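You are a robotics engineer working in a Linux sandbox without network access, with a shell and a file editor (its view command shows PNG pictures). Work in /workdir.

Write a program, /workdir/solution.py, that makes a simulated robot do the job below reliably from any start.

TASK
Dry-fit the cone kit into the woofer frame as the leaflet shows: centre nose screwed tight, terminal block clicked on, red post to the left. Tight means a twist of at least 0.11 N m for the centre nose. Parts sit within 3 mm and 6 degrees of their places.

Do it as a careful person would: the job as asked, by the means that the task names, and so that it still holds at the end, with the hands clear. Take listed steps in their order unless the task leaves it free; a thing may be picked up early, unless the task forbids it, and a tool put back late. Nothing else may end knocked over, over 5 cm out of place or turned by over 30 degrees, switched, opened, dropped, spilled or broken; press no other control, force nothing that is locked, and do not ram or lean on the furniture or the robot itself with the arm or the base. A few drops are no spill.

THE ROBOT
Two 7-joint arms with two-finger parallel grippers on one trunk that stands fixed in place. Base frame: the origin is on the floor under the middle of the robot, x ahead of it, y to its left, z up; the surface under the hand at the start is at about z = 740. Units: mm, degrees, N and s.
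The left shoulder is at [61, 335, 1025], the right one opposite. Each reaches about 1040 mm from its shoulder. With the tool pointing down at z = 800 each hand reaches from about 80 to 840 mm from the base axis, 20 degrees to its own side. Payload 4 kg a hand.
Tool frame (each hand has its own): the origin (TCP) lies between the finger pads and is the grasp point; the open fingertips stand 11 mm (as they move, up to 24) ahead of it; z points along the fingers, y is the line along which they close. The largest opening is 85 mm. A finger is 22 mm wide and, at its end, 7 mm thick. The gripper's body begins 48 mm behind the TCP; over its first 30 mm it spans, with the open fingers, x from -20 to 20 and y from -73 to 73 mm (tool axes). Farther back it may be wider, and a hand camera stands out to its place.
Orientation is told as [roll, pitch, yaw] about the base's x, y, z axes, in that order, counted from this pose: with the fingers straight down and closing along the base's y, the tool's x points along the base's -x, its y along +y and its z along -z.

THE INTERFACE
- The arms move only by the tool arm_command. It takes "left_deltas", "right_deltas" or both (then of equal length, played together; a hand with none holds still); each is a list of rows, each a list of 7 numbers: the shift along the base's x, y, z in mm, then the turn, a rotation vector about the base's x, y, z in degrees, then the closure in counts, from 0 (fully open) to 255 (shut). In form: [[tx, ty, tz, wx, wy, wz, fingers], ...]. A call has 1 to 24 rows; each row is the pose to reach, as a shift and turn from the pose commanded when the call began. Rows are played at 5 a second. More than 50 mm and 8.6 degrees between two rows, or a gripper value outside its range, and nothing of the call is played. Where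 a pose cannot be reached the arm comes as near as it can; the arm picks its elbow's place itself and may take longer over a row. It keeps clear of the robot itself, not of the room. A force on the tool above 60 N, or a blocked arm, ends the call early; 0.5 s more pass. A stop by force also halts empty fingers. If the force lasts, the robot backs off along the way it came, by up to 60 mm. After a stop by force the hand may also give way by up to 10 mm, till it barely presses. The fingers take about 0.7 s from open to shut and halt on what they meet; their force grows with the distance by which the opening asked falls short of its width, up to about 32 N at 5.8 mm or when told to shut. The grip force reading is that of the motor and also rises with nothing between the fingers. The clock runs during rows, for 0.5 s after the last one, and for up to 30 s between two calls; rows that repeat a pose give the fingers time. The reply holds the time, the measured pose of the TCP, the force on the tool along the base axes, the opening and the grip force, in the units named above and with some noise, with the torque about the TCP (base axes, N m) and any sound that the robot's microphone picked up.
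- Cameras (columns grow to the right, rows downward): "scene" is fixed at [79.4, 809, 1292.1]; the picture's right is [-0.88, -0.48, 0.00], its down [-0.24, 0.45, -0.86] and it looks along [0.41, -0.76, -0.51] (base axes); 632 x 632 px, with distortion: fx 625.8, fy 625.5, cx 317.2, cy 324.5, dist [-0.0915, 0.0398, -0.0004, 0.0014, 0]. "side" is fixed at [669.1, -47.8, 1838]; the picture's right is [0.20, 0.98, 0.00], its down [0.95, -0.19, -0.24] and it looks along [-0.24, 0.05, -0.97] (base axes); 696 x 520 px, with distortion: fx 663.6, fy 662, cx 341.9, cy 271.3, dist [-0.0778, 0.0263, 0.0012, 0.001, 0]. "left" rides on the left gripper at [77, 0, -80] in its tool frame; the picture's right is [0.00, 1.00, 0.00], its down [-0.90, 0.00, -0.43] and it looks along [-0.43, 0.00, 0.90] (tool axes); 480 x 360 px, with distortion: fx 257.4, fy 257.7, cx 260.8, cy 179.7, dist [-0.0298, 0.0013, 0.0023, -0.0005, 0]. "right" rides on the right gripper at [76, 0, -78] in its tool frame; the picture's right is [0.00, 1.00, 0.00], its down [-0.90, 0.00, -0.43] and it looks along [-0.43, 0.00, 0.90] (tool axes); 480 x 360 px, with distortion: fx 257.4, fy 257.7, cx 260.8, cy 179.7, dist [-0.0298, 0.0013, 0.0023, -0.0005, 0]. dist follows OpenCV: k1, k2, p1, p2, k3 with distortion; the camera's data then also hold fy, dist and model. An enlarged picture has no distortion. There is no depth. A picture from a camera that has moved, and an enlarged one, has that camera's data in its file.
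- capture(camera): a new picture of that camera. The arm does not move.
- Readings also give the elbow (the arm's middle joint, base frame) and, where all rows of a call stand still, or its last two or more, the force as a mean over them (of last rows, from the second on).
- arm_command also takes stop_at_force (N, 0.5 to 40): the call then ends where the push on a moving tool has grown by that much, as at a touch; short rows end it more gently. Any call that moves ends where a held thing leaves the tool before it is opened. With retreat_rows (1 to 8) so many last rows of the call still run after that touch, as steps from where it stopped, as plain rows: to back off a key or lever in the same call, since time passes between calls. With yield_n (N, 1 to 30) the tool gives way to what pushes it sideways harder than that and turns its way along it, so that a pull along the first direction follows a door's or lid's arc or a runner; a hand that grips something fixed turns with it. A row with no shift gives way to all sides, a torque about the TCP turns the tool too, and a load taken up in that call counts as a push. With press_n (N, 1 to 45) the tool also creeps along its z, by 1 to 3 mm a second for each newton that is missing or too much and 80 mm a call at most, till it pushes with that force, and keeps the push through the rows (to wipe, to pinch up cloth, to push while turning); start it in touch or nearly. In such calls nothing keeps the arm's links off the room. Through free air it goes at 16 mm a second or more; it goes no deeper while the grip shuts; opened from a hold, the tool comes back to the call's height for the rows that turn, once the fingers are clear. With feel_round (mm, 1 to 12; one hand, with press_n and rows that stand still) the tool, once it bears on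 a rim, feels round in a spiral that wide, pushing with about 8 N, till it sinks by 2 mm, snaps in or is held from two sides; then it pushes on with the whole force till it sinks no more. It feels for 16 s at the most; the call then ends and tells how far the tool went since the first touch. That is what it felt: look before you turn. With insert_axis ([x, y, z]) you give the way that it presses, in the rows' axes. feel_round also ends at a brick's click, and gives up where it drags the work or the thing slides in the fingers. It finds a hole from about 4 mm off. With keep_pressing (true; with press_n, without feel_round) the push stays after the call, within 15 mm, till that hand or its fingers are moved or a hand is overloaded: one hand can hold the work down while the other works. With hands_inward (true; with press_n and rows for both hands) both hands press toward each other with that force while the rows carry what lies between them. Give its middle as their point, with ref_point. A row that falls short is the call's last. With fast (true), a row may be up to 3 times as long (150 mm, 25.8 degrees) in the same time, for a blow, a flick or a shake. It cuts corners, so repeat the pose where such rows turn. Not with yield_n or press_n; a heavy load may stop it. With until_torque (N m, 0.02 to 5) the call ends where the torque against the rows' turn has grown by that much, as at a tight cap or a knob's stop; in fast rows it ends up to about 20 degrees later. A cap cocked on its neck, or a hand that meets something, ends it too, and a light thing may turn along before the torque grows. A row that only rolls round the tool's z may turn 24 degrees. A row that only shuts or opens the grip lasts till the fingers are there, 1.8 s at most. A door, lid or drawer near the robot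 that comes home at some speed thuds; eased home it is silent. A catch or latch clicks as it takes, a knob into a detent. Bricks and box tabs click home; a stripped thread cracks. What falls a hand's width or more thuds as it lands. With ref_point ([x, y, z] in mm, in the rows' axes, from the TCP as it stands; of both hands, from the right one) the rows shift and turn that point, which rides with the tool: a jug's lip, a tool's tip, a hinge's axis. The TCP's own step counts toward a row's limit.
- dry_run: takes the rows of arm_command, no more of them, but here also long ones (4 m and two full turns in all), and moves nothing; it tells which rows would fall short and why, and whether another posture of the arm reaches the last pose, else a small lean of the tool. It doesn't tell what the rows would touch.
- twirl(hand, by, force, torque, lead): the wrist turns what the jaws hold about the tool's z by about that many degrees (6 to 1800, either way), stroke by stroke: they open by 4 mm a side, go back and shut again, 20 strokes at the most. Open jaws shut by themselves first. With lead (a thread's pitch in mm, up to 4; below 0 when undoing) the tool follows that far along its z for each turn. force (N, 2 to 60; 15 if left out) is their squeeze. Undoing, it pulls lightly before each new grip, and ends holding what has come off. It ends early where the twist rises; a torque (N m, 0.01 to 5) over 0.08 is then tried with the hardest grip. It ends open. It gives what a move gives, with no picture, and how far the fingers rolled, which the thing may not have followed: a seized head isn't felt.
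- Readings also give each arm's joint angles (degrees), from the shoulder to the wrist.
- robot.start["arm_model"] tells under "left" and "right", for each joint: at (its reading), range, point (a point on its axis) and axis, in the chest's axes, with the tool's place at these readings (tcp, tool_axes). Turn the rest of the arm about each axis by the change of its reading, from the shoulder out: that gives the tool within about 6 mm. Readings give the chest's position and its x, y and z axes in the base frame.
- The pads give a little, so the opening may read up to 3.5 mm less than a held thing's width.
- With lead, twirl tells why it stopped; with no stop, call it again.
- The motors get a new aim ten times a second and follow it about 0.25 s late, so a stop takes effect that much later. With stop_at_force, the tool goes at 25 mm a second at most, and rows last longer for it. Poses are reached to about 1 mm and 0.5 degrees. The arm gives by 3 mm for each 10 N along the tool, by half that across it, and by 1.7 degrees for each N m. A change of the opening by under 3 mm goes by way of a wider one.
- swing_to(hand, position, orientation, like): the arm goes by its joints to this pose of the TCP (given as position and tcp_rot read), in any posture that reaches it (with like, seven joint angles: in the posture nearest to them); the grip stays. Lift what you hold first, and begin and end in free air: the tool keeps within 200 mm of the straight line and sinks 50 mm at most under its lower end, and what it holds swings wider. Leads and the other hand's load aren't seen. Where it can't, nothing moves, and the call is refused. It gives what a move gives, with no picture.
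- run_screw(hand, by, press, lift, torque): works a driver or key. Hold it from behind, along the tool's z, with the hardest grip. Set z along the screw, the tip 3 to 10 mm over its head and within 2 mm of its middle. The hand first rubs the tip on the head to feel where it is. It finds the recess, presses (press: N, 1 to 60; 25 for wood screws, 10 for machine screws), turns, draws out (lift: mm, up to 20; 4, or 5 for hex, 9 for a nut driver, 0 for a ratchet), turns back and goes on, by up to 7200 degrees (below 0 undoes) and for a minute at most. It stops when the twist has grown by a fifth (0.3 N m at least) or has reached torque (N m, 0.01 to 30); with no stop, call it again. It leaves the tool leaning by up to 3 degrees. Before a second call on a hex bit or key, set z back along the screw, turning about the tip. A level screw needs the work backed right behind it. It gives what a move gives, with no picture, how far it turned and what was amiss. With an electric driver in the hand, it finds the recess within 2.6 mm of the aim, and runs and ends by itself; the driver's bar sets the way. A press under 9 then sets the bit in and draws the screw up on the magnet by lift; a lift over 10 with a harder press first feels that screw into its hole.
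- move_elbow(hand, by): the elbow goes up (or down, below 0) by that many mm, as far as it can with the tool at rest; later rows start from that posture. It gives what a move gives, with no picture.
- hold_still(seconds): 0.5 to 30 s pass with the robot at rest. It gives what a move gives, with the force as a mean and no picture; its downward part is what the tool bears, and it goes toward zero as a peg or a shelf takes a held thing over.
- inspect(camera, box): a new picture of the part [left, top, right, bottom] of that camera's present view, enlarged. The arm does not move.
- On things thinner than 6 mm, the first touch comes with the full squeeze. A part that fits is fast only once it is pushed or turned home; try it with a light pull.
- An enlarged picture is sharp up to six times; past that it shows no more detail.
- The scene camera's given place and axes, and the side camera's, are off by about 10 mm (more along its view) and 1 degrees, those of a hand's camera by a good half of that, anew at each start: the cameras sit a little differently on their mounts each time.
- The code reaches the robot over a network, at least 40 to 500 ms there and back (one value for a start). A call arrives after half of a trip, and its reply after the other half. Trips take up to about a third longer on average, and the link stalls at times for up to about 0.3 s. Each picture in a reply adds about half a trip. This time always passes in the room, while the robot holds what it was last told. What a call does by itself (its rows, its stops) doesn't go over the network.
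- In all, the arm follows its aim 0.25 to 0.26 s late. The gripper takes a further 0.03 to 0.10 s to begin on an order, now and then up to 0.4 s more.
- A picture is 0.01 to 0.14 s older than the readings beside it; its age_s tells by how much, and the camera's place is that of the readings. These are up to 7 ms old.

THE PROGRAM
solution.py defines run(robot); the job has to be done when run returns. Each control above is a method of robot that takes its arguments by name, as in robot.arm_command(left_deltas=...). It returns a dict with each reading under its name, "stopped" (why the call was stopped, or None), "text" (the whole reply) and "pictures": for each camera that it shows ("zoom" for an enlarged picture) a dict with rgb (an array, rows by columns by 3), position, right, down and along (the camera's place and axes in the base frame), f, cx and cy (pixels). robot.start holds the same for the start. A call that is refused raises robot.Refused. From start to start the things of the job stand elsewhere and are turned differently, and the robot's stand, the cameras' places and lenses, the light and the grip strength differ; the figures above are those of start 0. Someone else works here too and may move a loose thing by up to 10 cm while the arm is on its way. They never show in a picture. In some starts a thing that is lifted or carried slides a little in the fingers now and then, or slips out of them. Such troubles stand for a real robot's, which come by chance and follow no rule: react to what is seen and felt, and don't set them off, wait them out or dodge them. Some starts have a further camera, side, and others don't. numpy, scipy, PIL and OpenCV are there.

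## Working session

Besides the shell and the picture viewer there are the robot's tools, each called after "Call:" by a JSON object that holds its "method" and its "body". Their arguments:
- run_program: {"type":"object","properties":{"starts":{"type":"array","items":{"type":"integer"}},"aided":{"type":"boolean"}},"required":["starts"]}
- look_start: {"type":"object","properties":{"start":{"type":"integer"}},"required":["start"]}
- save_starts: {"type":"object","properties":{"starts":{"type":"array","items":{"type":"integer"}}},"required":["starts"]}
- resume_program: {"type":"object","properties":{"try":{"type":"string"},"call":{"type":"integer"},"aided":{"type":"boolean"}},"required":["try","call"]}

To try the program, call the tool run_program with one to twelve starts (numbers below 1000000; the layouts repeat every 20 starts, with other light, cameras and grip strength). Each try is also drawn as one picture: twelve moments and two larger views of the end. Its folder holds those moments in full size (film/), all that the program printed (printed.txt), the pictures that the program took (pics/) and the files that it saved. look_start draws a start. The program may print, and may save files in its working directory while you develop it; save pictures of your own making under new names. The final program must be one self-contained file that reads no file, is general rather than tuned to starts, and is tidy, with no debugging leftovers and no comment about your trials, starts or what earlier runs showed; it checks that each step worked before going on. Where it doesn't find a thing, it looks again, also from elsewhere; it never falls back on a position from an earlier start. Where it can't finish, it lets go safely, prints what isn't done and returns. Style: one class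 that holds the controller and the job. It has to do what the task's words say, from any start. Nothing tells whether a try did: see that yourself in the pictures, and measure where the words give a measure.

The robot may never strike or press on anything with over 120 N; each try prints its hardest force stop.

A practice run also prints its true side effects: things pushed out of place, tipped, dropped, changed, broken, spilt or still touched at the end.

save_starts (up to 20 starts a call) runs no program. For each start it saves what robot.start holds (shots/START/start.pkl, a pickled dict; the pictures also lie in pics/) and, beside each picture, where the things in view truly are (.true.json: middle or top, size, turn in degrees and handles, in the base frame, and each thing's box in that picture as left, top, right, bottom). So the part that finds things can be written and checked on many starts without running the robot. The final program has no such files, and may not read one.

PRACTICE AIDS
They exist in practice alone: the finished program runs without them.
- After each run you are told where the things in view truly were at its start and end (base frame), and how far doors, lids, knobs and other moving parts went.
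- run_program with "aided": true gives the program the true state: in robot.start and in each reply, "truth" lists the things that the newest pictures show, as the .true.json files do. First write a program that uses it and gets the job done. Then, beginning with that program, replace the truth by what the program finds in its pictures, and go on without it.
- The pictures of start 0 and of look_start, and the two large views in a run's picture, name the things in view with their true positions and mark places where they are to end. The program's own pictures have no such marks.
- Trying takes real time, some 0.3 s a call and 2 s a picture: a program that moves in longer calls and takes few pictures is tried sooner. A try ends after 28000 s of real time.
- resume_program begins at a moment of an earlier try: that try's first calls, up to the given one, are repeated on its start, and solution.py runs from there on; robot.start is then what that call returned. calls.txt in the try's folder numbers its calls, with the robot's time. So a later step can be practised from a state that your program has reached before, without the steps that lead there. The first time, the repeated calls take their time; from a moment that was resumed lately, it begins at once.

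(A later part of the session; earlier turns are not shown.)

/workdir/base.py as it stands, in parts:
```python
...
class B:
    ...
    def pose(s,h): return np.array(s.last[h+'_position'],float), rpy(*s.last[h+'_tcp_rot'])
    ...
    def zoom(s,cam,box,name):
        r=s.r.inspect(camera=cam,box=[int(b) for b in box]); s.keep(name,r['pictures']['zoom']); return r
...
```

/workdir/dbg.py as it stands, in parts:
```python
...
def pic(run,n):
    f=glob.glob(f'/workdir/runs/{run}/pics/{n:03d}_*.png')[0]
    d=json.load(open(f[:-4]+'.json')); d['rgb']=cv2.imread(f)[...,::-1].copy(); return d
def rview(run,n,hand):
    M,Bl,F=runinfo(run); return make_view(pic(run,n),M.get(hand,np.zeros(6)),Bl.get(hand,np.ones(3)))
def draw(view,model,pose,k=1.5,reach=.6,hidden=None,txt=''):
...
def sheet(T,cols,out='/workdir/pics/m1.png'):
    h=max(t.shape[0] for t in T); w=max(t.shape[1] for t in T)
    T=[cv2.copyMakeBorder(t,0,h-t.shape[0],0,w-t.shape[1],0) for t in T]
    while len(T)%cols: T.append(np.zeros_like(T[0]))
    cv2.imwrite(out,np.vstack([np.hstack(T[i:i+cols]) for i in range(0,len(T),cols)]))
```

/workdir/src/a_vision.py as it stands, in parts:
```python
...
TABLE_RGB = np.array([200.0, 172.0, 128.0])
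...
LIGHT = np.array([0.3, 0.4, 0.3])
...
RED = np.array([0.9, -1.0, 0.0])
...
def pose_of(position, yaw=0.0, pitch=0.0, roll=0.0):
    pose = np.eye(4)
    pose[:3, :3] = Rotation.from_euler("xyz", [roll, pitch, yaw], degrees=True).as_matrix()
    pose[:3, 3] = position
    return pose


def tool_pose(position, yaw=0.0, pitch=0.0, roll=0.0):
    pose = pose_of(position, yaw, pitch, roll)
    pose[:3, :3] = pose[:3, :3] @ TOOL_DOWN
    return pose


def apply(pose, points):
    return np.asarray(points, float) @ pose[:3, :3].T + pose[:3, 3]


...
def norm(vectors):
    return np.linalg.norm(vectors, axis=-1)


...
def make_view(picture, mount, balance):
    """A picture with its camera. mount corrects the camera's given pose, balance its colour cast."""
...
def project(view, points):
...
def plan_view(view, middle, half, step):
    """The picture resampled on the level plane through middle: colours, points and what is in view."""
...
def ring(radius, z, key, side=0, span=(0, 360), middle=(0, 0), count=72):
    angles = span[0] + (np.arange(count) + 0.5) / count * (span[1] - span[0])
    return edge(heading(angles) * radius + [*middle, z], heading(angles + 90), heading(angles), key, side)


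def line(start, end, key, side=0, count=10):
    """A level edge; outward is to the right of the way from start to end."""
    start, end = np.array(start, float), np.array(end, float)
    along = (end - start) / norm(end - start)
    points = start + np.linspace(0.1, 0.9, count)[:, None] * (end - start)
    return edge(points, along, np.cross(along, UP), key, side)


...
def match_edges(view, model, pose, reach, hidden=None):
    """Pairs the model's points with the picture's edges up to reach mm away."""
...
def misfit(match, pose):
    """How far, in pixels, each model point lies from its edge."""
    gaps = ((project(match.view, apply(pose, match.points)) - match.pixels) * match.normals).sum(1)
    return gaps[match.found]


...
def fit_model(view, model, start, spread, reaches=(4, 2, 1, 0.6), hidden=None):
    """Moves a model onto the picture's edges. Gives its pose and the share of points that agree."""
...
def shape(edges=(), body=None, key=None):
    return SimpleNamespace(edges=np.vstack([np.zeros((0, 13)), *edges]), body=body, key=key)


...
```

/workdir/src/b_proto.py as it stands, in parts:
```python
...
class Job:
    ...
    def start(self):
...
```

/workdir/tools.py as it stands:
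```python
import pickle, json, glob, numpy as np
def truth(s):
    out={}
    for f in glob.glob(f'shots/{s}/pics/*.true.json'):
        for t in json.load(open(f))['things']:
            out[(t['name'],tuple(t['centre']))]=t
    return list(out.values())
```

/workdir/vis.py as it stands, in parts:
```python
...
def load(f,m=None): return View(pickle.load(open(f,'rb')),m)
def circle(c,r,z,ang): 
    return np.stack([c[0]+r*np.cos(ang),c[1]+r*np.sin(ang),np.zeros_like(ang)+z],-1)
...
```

View /workdir/pics/m1.png

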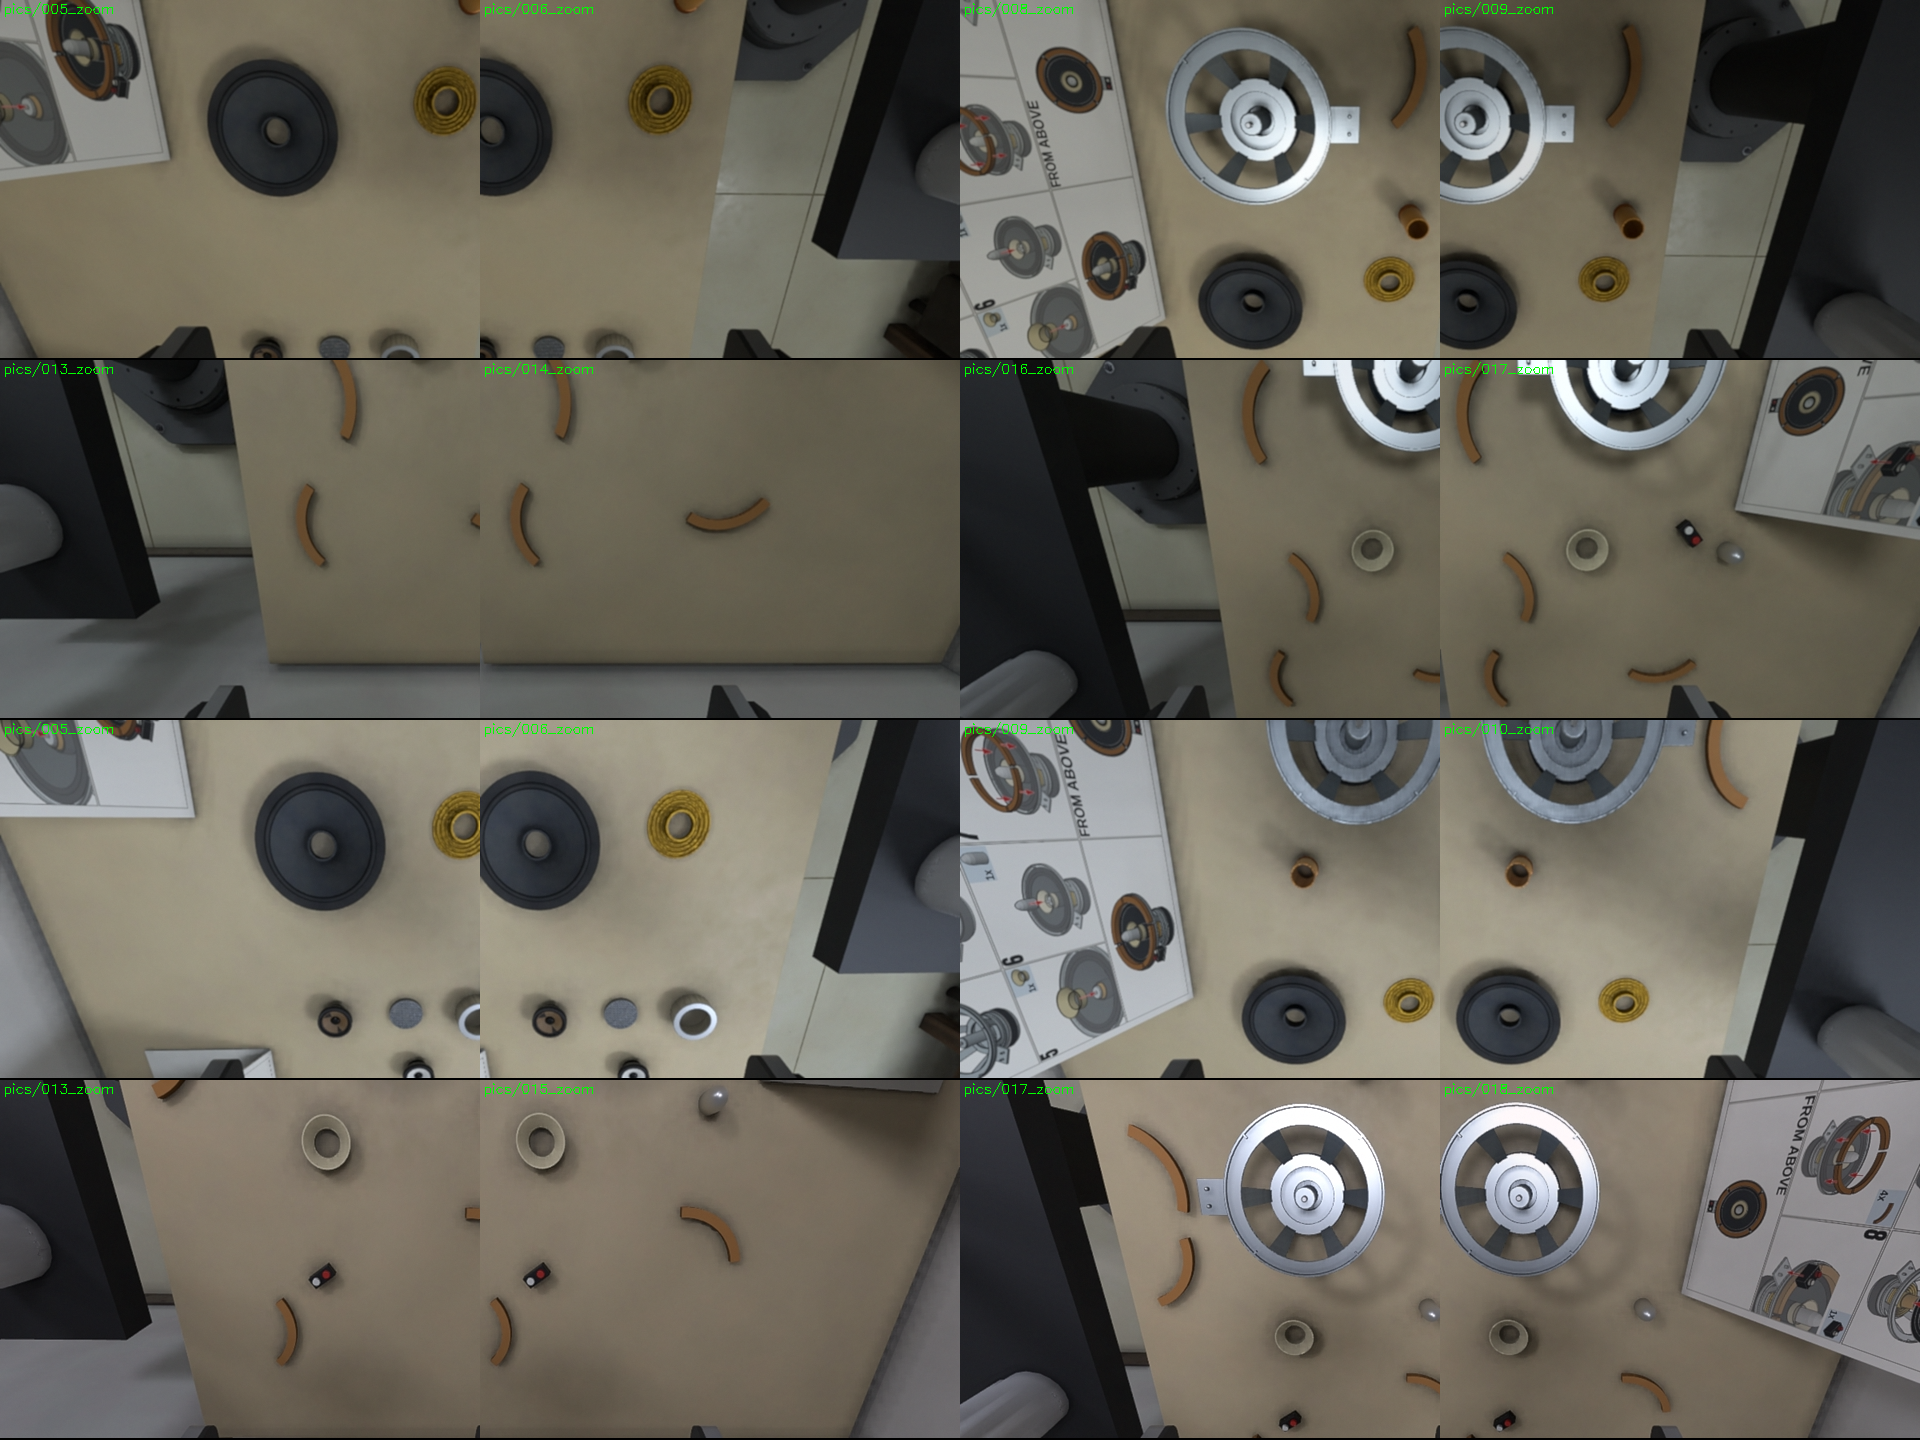

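```bash
cd /workdir; cat > lay.py <<'EOF'
import pickle,numpy as np,cv2
from tools import truth
T=[]
for s in range(20):
    st=pickle.load(open(f'shots/{s}/start.pkl','rb')); t=truth(s)
    F=[x for x in t if x['name']=='woofer frame'][0]['centre']; F=np.array(F[:2])+[13.5,0]
    sh={'l':np.array([60,332]),'r':np.array([60,-332])}
    far=sorted([(round(min(np.hypot(*(np.array(x['centre'][:2])-p)) for p in sh.values())),x['name'][:6]) for x in t if x['name'] in ('voice coil','spider ring','woofer cone','treble cone','gasket arc','centre nose','terminal block')])[::-1][:2]
    print(s,np.round(st['chest position']),F,[round(np.hypot(*(F-p))) for p in sh.values()],far,round(st['left_joint angles'][6]),round(st['right_joint angles'][6]))
    im=np.full((330,400,3),255,np.uint8); P=lambda p:(int(200-(p[1]-F[1])/3),int(200-(p[0]-F[0])/3))
    for x in t:
        c=np.array(x['centre'][:2]); a=np.radians(x['yaw']+90); u=np.array([np.cos(a),np.sin(a)]); v=np.array([-u[1],u[0]])
        n=x['name']
        if n=='leaflet': cv2.polylines(im,[np.array([P(c+i*96*u+j*210*v) for i,j in((1,1),(1,-1),(-1,-1),(-1,1))])],True,(0,0,0))
        elif n=='gasket arc': cv2.polylines(im,[np.array([P(c-61.4*u+70*(np.cos(b)*u+np.sin(b)*v)) for b in np.linspace(-.74,.74,9)])],False,(0,100,200),3)
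        elif n=='woofer frame': cv2.circle(im,P(F),26,(90,90,90),1); cv2.rectangle(im,P(F+[-105,17]),P(F+[-79,-17]),(90,90,90))
        elif n=='terminal block': cv2.line(im,P(c-12*v),P(c+12*v),(0,0,255),5)
        else: cv2.circle(im,P(c),int({'voice coil':14,'spider ring':36,'woofer cone':72,'treble cone':26,'centre nose':11}.get(n,25)/3),{'voice coil':(0,100,255),'spider ring':(0,200,220),'woofer cone':(0,0,0),'treble cone':(120,180,120),'centre nose':(255,0,0)}.get(n,(200,200,200)),-1)
    cv2.putText(im,str(s),(5,20),0,.6,(0,0,0)); cv2.line(im,P(F+[-235,600]),P(F+[-235,-600]),(150,150,150)); T.append(cv2.copyMakeBorder(im[40:300],1,1,1,1,0))
cv2.imwrite('pics/m1.png',np.vstack([np.hstack(T[i:i+4]) for i in range(0,20,4)]))
m=st['arm_model']['right']; p=np.array(m['point']); print(np.linalg.norm(p[3]-p[1]),np.linalg.norm(p[5]-p[3]),p[5]-m['tcp'])
EOF
python lay.py
```

```text
0 [  -0.    0. 1025.] [479.5  60. ] [500, 574] [(628, 'voice '), (603, 'centre')] 137 142
1 [  -0.    0. 1025.] [479.5  60. ] [500, 574] [(654, 'termin'), (638, 'centre')] 130 141
2 [  -0.   -0. 1025.] [579.5  60. ] [586, 651] [(699, 'centre'), (655, 'termin')] 140 142
3 [   0.   -0. 1025.] [529.5  10. ] [569, 581] [(724, 'termin'), (646, 'gasket')] 154 137
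4 [  -0.   -0. 1025.] [429.5  10. ] [490, 503] [(600, 'treble'), (535, 'termin')] 140 148
5 [  -0.   -0. 1025.] [429.5  10. ] [490, 503] [(579, 'gasket'), (491, 'treble')] 138 143
6 [   0.    0. 1025.] [429.5  10. ] [490, 503] [(559, 'termin'), (507, 'centre')] 154 144
7 [  -0.    0. 1025.] [480.5 -40. ] [561, 512] [(601, 'gasket'), (596, 'centre')] 146 140
8 [  -0.   -0. 1025.] [429.5  60. ] [459, 539] [(604, 'treble'), (503, 'voice ')] -150 142
9 [   0.    0. 1025.] [479.5  60. ] [500, 574] [(674, 'centre'), (634, 'termin')] 143 142
10 [  -0.    0. 1025.] [480.5 -40. ] [561, 512] [(579, 'treble'), (570, 'centre')] 143 138
11 [  -0.   -0. 1025.] [479.5  60. ] [500, 574] [(578, 'treble'), (543, 'centre')] -157 144
12 [   0.    0. 1025.] [430.5 -40. ] [525, 472] [(586, 'termin'), (573, 'voice ')] 148 140
13 [  -0.    0. 1025.] [529.5  10. ] [569, 581] [(734, 'gasket'), (613, 'termin')] 157 139
14 [  -0.    0. 1025.] [529.5  60. ] [543, 612] [(651, 'treble'), (627, 'woofer')] 157 145
15 [  -0.    0. 1025.] [479.5 -90. ] [595, 484] [(567, 'treble'), (565, 'spider')] 140 -155
16 [   0.   -0. 1025.] [529.5  10. ] [569, 581] [(670, 'voice '), (632, 'treble')] 135 145
17 [   0.    0. 1025.] [480.5 -40. ] [561, 512] [(631, 'treble'), (602, 'gasket')] 134 -139
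18 [   0.    0. 1025.] [479.5  60. ] [500, 574] [(519, 'centre'), (511, 'treble')] -159 143
19 [   0.    0. 1025.] [479.5  60. ] [500, 574] [(636, 'treble'), (569, 'centre')] 145 140
420.81113340785083 314.41415362543717 [-1.000e-01 -3.000e-01  3.095e+02]
```

View /workdir/pics/m1.png

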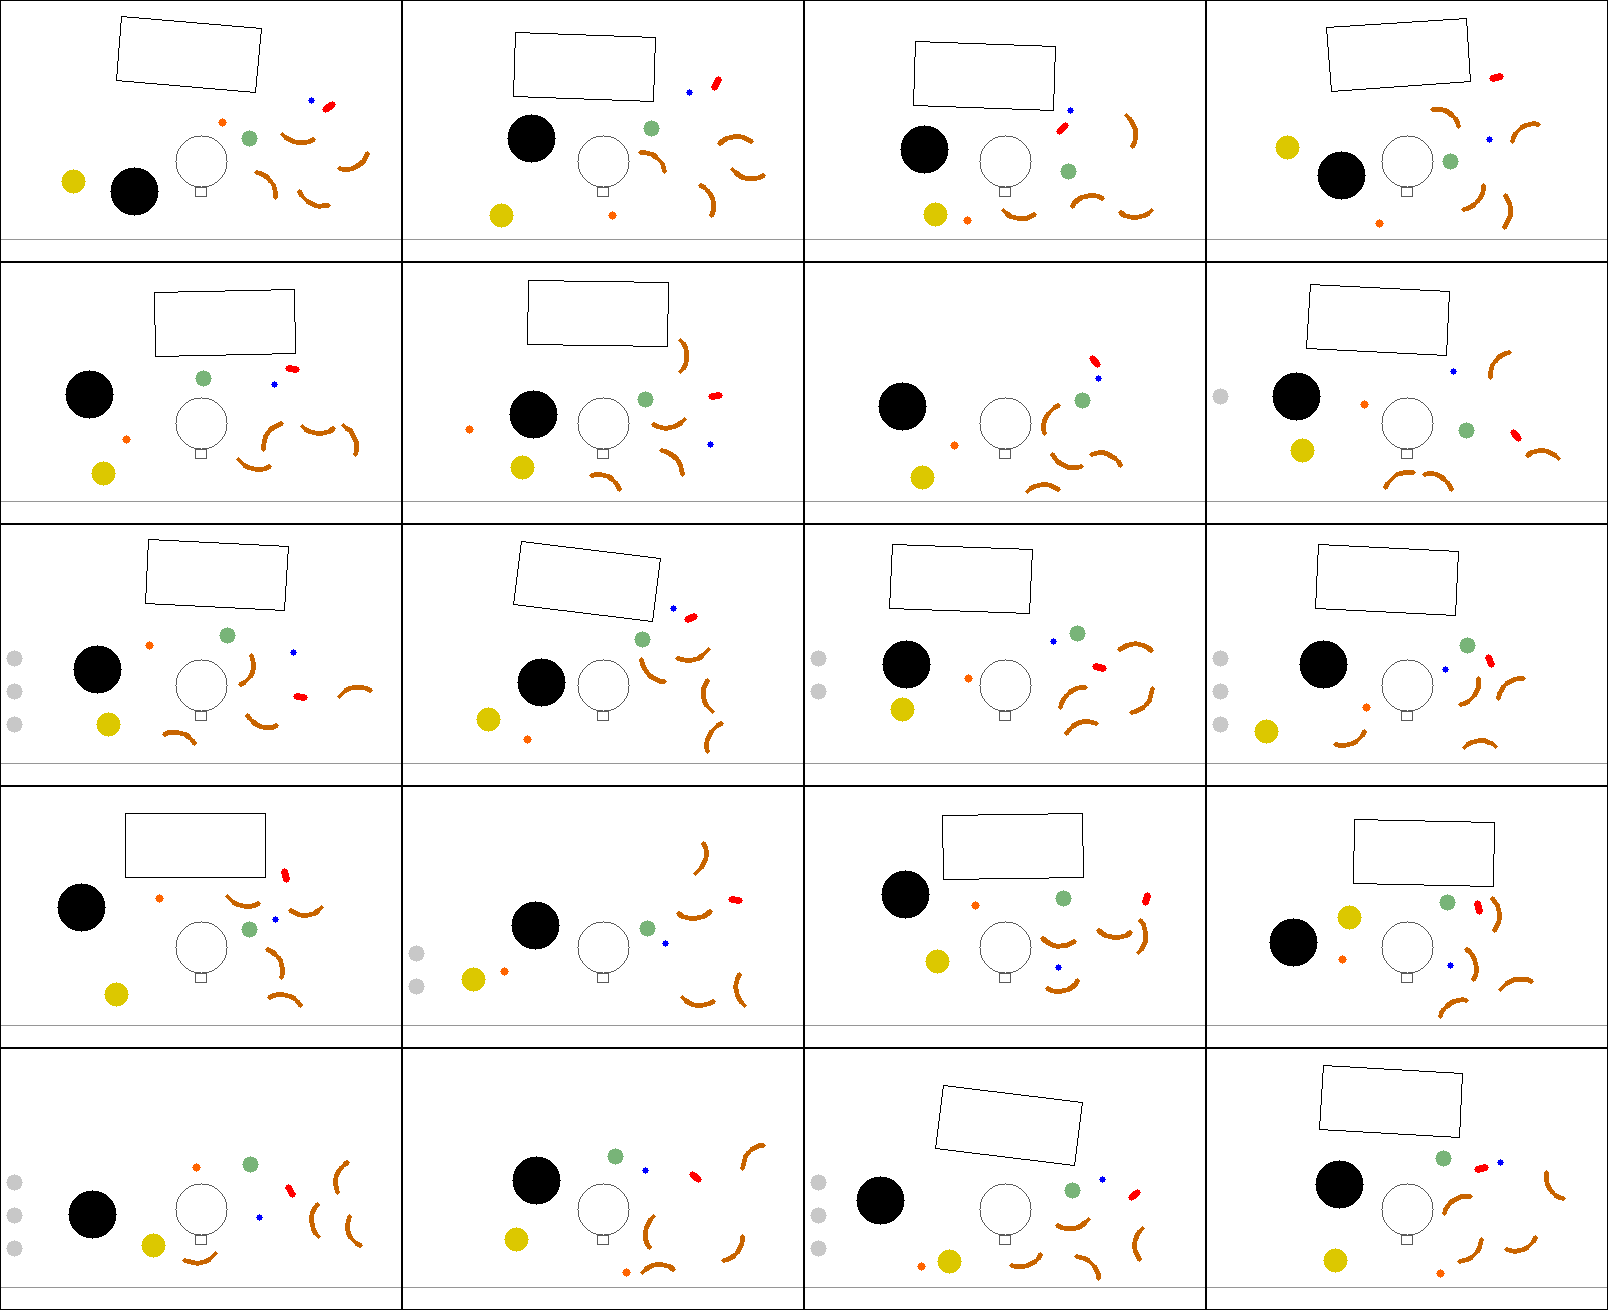

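```bash
cd /workdir; cat > sv.py <<'EOF'
exec(open('dbg.py').read())
from tools import truth
def survey_views(s,run='014'):
    fs=sorted(glob.glob(f'runs/{run}_start{s}/pics/*zoom.png')); P=[pic(f'{run}_start{s}',int(os.path.basename(f)[:3])) for f in fs]
    V=[]
    for grp in (P[:4],P[4:8]):
        cs=[]
        for p in grp:
            v=make_view(p,np.zeros(6),np.ones(3)); c,pts,seen=plan_view(v,np.array([500,v.pose[1,3],740.]),150,6); cs.append(c[seen])
        b=TABLE_RGB/np.median(np.vstack(cs),0)
        V+=[make_view(p,np.zeros(6),b) for p in grp]
    return V
if __name__=='__main__':
    T=[]
    for s in (0,2,3,5,7,9):
        V=survey_views(s)
        for v in (V[2],V[7]):
            l=np.log(v.image+8); W=l[...,0]-l[...,2]-0.42; G=l[...,0]-l[...,1]-0.145; L=l[...,1]-np.log(180)
            T.append(np.clip(np.stack([128-W*250,128+L*80,128+G*400],-1),0,255).astype(np.uint8))
    sheet(T,4)
EOF
python sv.py
```

```text
(no output)
```

View /workdir/pics/m1.png

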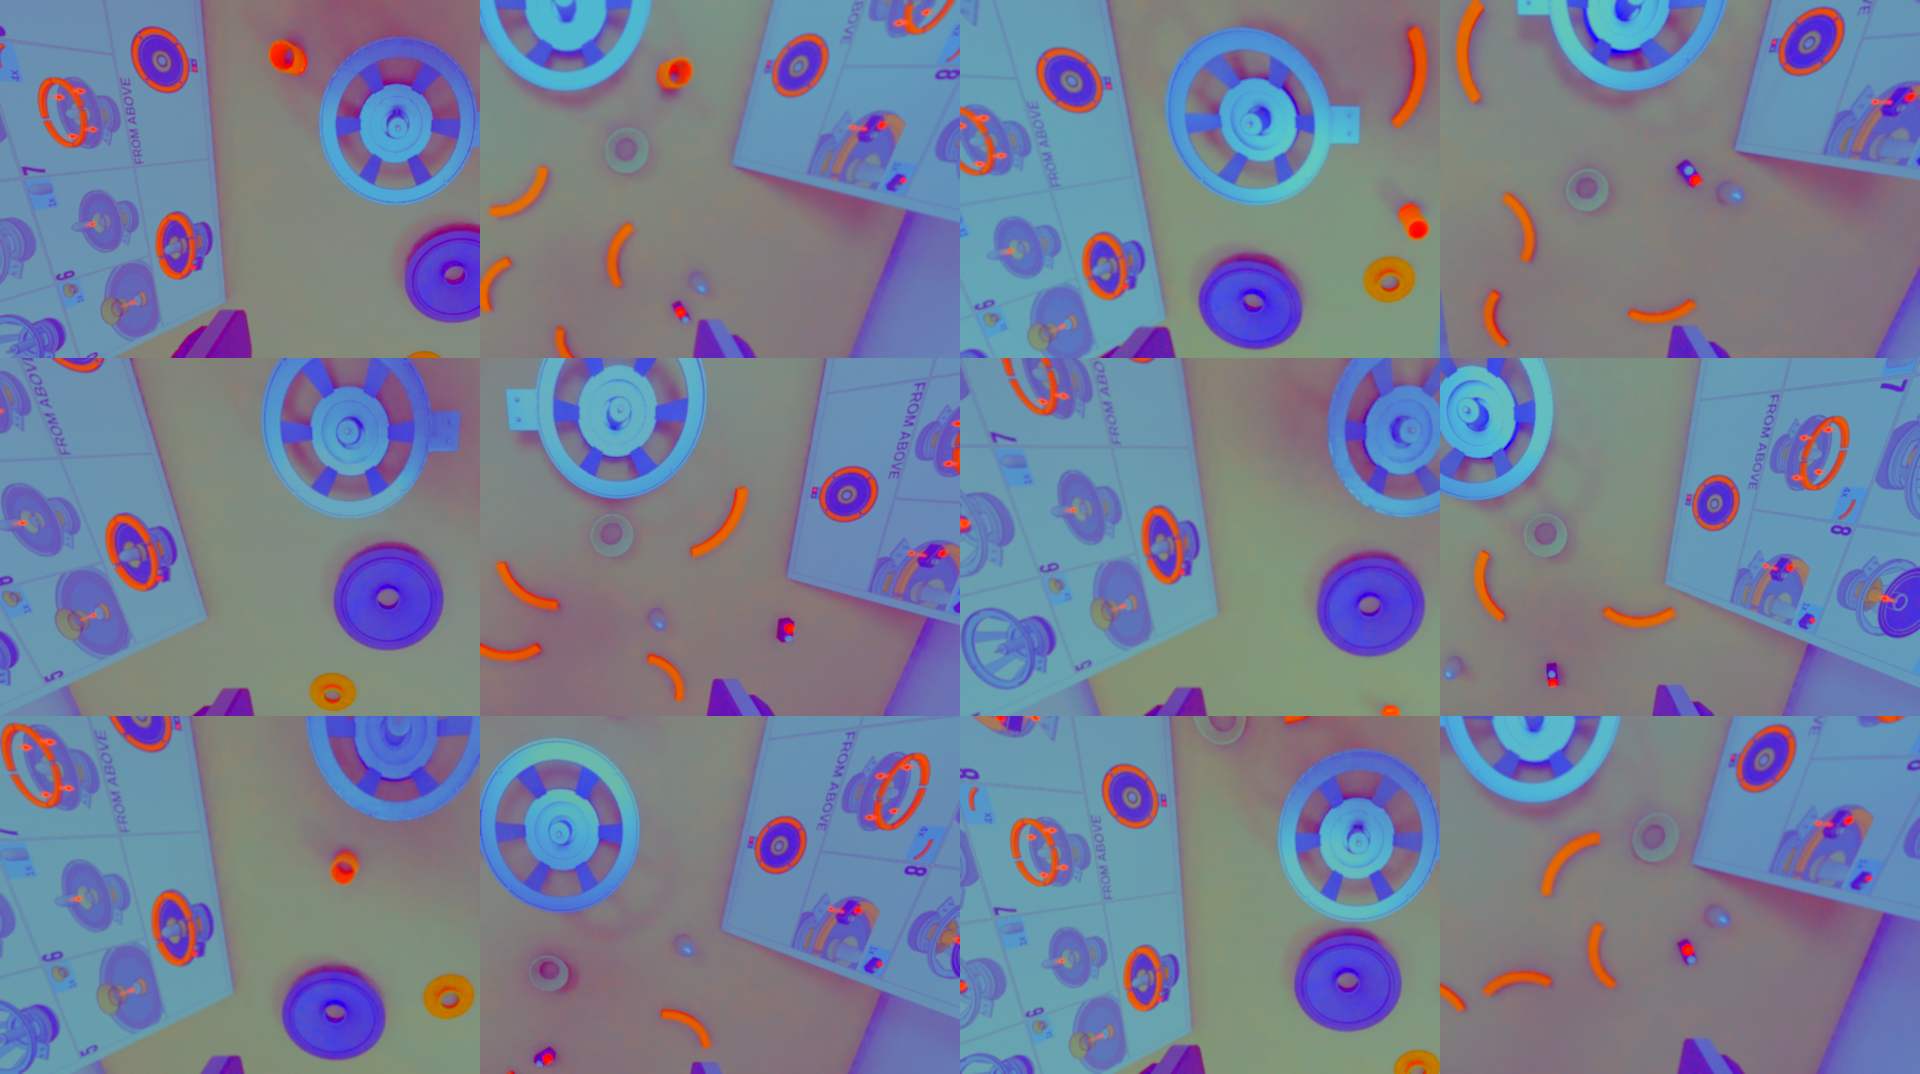

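```bash
cd /workdir; cat > o3.py <<'EOF'
exec(open('dbg.py').read())
from scipy.optimize import least_squares
R='011_start0'; T=[]
def block(a,b,h,r,top,d):
    edges=[]
    for z,side in ((h,-1),(0,1)):
        c=[(a,-b,z),(a,b,z),(-a,b,z),(-a,-b,z),(a,-b,z)]
        edges+=[line(s,e,LIGHT,side) for s,e in zip(c,c[1:])]
    return shape(edges+[ring(r,top,-RED,-1,middle=(0,d),count=36),ring(r,h,-RED,1,middle=(0,d),count=36),ring(r,top,-LIGHT,-1,middle=(0,-d),count=36),ring(r,h,-LIGHT,1,middle=(0,-d),count=36)])
V=[rview(R,n,'right') for n in (278,282)]
x=np.array([8,16,16.5,4.5,20.7,8, 641.67,-325.57,32.8,738.9])
for it in range(4):
    P=pose_of([x[6],x[7],x[9]],x[8]); m0=block(*x[:6]); Ms=[]
    for v in V:
        m=match_edges(v,m0,P,[2,1,.6,.6][it])
        idx=[np.argmin(norm(m0.edges[:,:3]-p)+ (m0.edges[:,12]*0)) for p in m.points]; Ms.append((m,idx))
    def res(y):
        mm=block(*y[:6]); P=pose_of([y[6],y[7],y[9]],y[8]); out=[]
        for m,idx in Ms:
            m.points=mm.edges[idx,:3]; out.append(misfit(m,P)/m.scale)
        return np.r_[np.concatenate(out),(y[9]-738.9)*.5]
    x=least_squares(res,x,loss='cauchy',f_scale=.15).x; print(x.round(2))
m=block(*x[:6]); P=pose_of([x[6],x[7],x[9]],x[8])
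for v in V+[rview(R,285,'right')]:
    p,q=fit_model(v,m,P,[3,3,0,0,0,3]); print((p[:3,3]-P[:3,3]).round(2),q); T.append(draw(v,m,p,k=1.3))
import pickle
st=pickle.load(open('shots/0/start.pkl','rb'))
for s,c in ((0,'scene'),(9,'scene'),(3,'scene')):
    st=pickle.load(open(f'shots/{s}/start.pkl','rb')); v=make_view(st['pictures'][c],np.zeros(6),np.ones(3))
    tp=tool_pose(st['left_position']); k=3
    im=cv2.resize(st['pictures'][c]['rgb'][...,::-1],None,fx=k,fy=k,interpolation=cv2.INTER_CUBIC)
    im=np.clip(im*1.8,0,255).astype(np.uint8)
    for lo,hi in (((-11,42,-14),(11,50,11)),((-20,-73,-78),(20,73,-48)),((-45,-45,-330),(45,45,-78)),((60,-20,-115),(100,20,-70))):
        C=np.array([[a,b,d] for a in (lo[0],hi[0]) for b in (lo[1],hi[1]) for d in (lo[2],hi[2])],float); u=(project(v,apply(tp,C))*k).astype(int)
        for i in range(8):
            for b in (1,2,4):
                if not i&b: cv2.line(im,tuple(map(int,u[i])),tuple(map(int,u[i|b])),(0,255,0),1)
    u=(project(v,apply(tp,[0,0,-110]))*k).astype(int); y0=max(u[1]-330,0); T.append(im[y0:y0+660,max(u[0]-310,0):u[0]+310].copy())
sheet(T,3)
EOF
python o3.py
```

```text
[   7.81   15.73   16.23    4.49   20.28    8.01  641.74 -325.65   32.76
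  739.86]
[   7.81   15.73   16.23    4.49   20.28    8.02  641.74 -325.65   32.75
  739.86]
[   7.81   15.73   16.27    4.5    20.25    8.01  641.74 -325.65   32.76
  739.88]
[   7.81   15.73   16.26    4.5    20.25    8.01  641.74 -325.65   32.76
  739.88]
[-0.04  0.06  0.  ] 1.0
[ 0.06 -0.1   0.  ] 0.9107142857142857
[ 0.94 -1.24  0.  ] 0.8482142857142857
```

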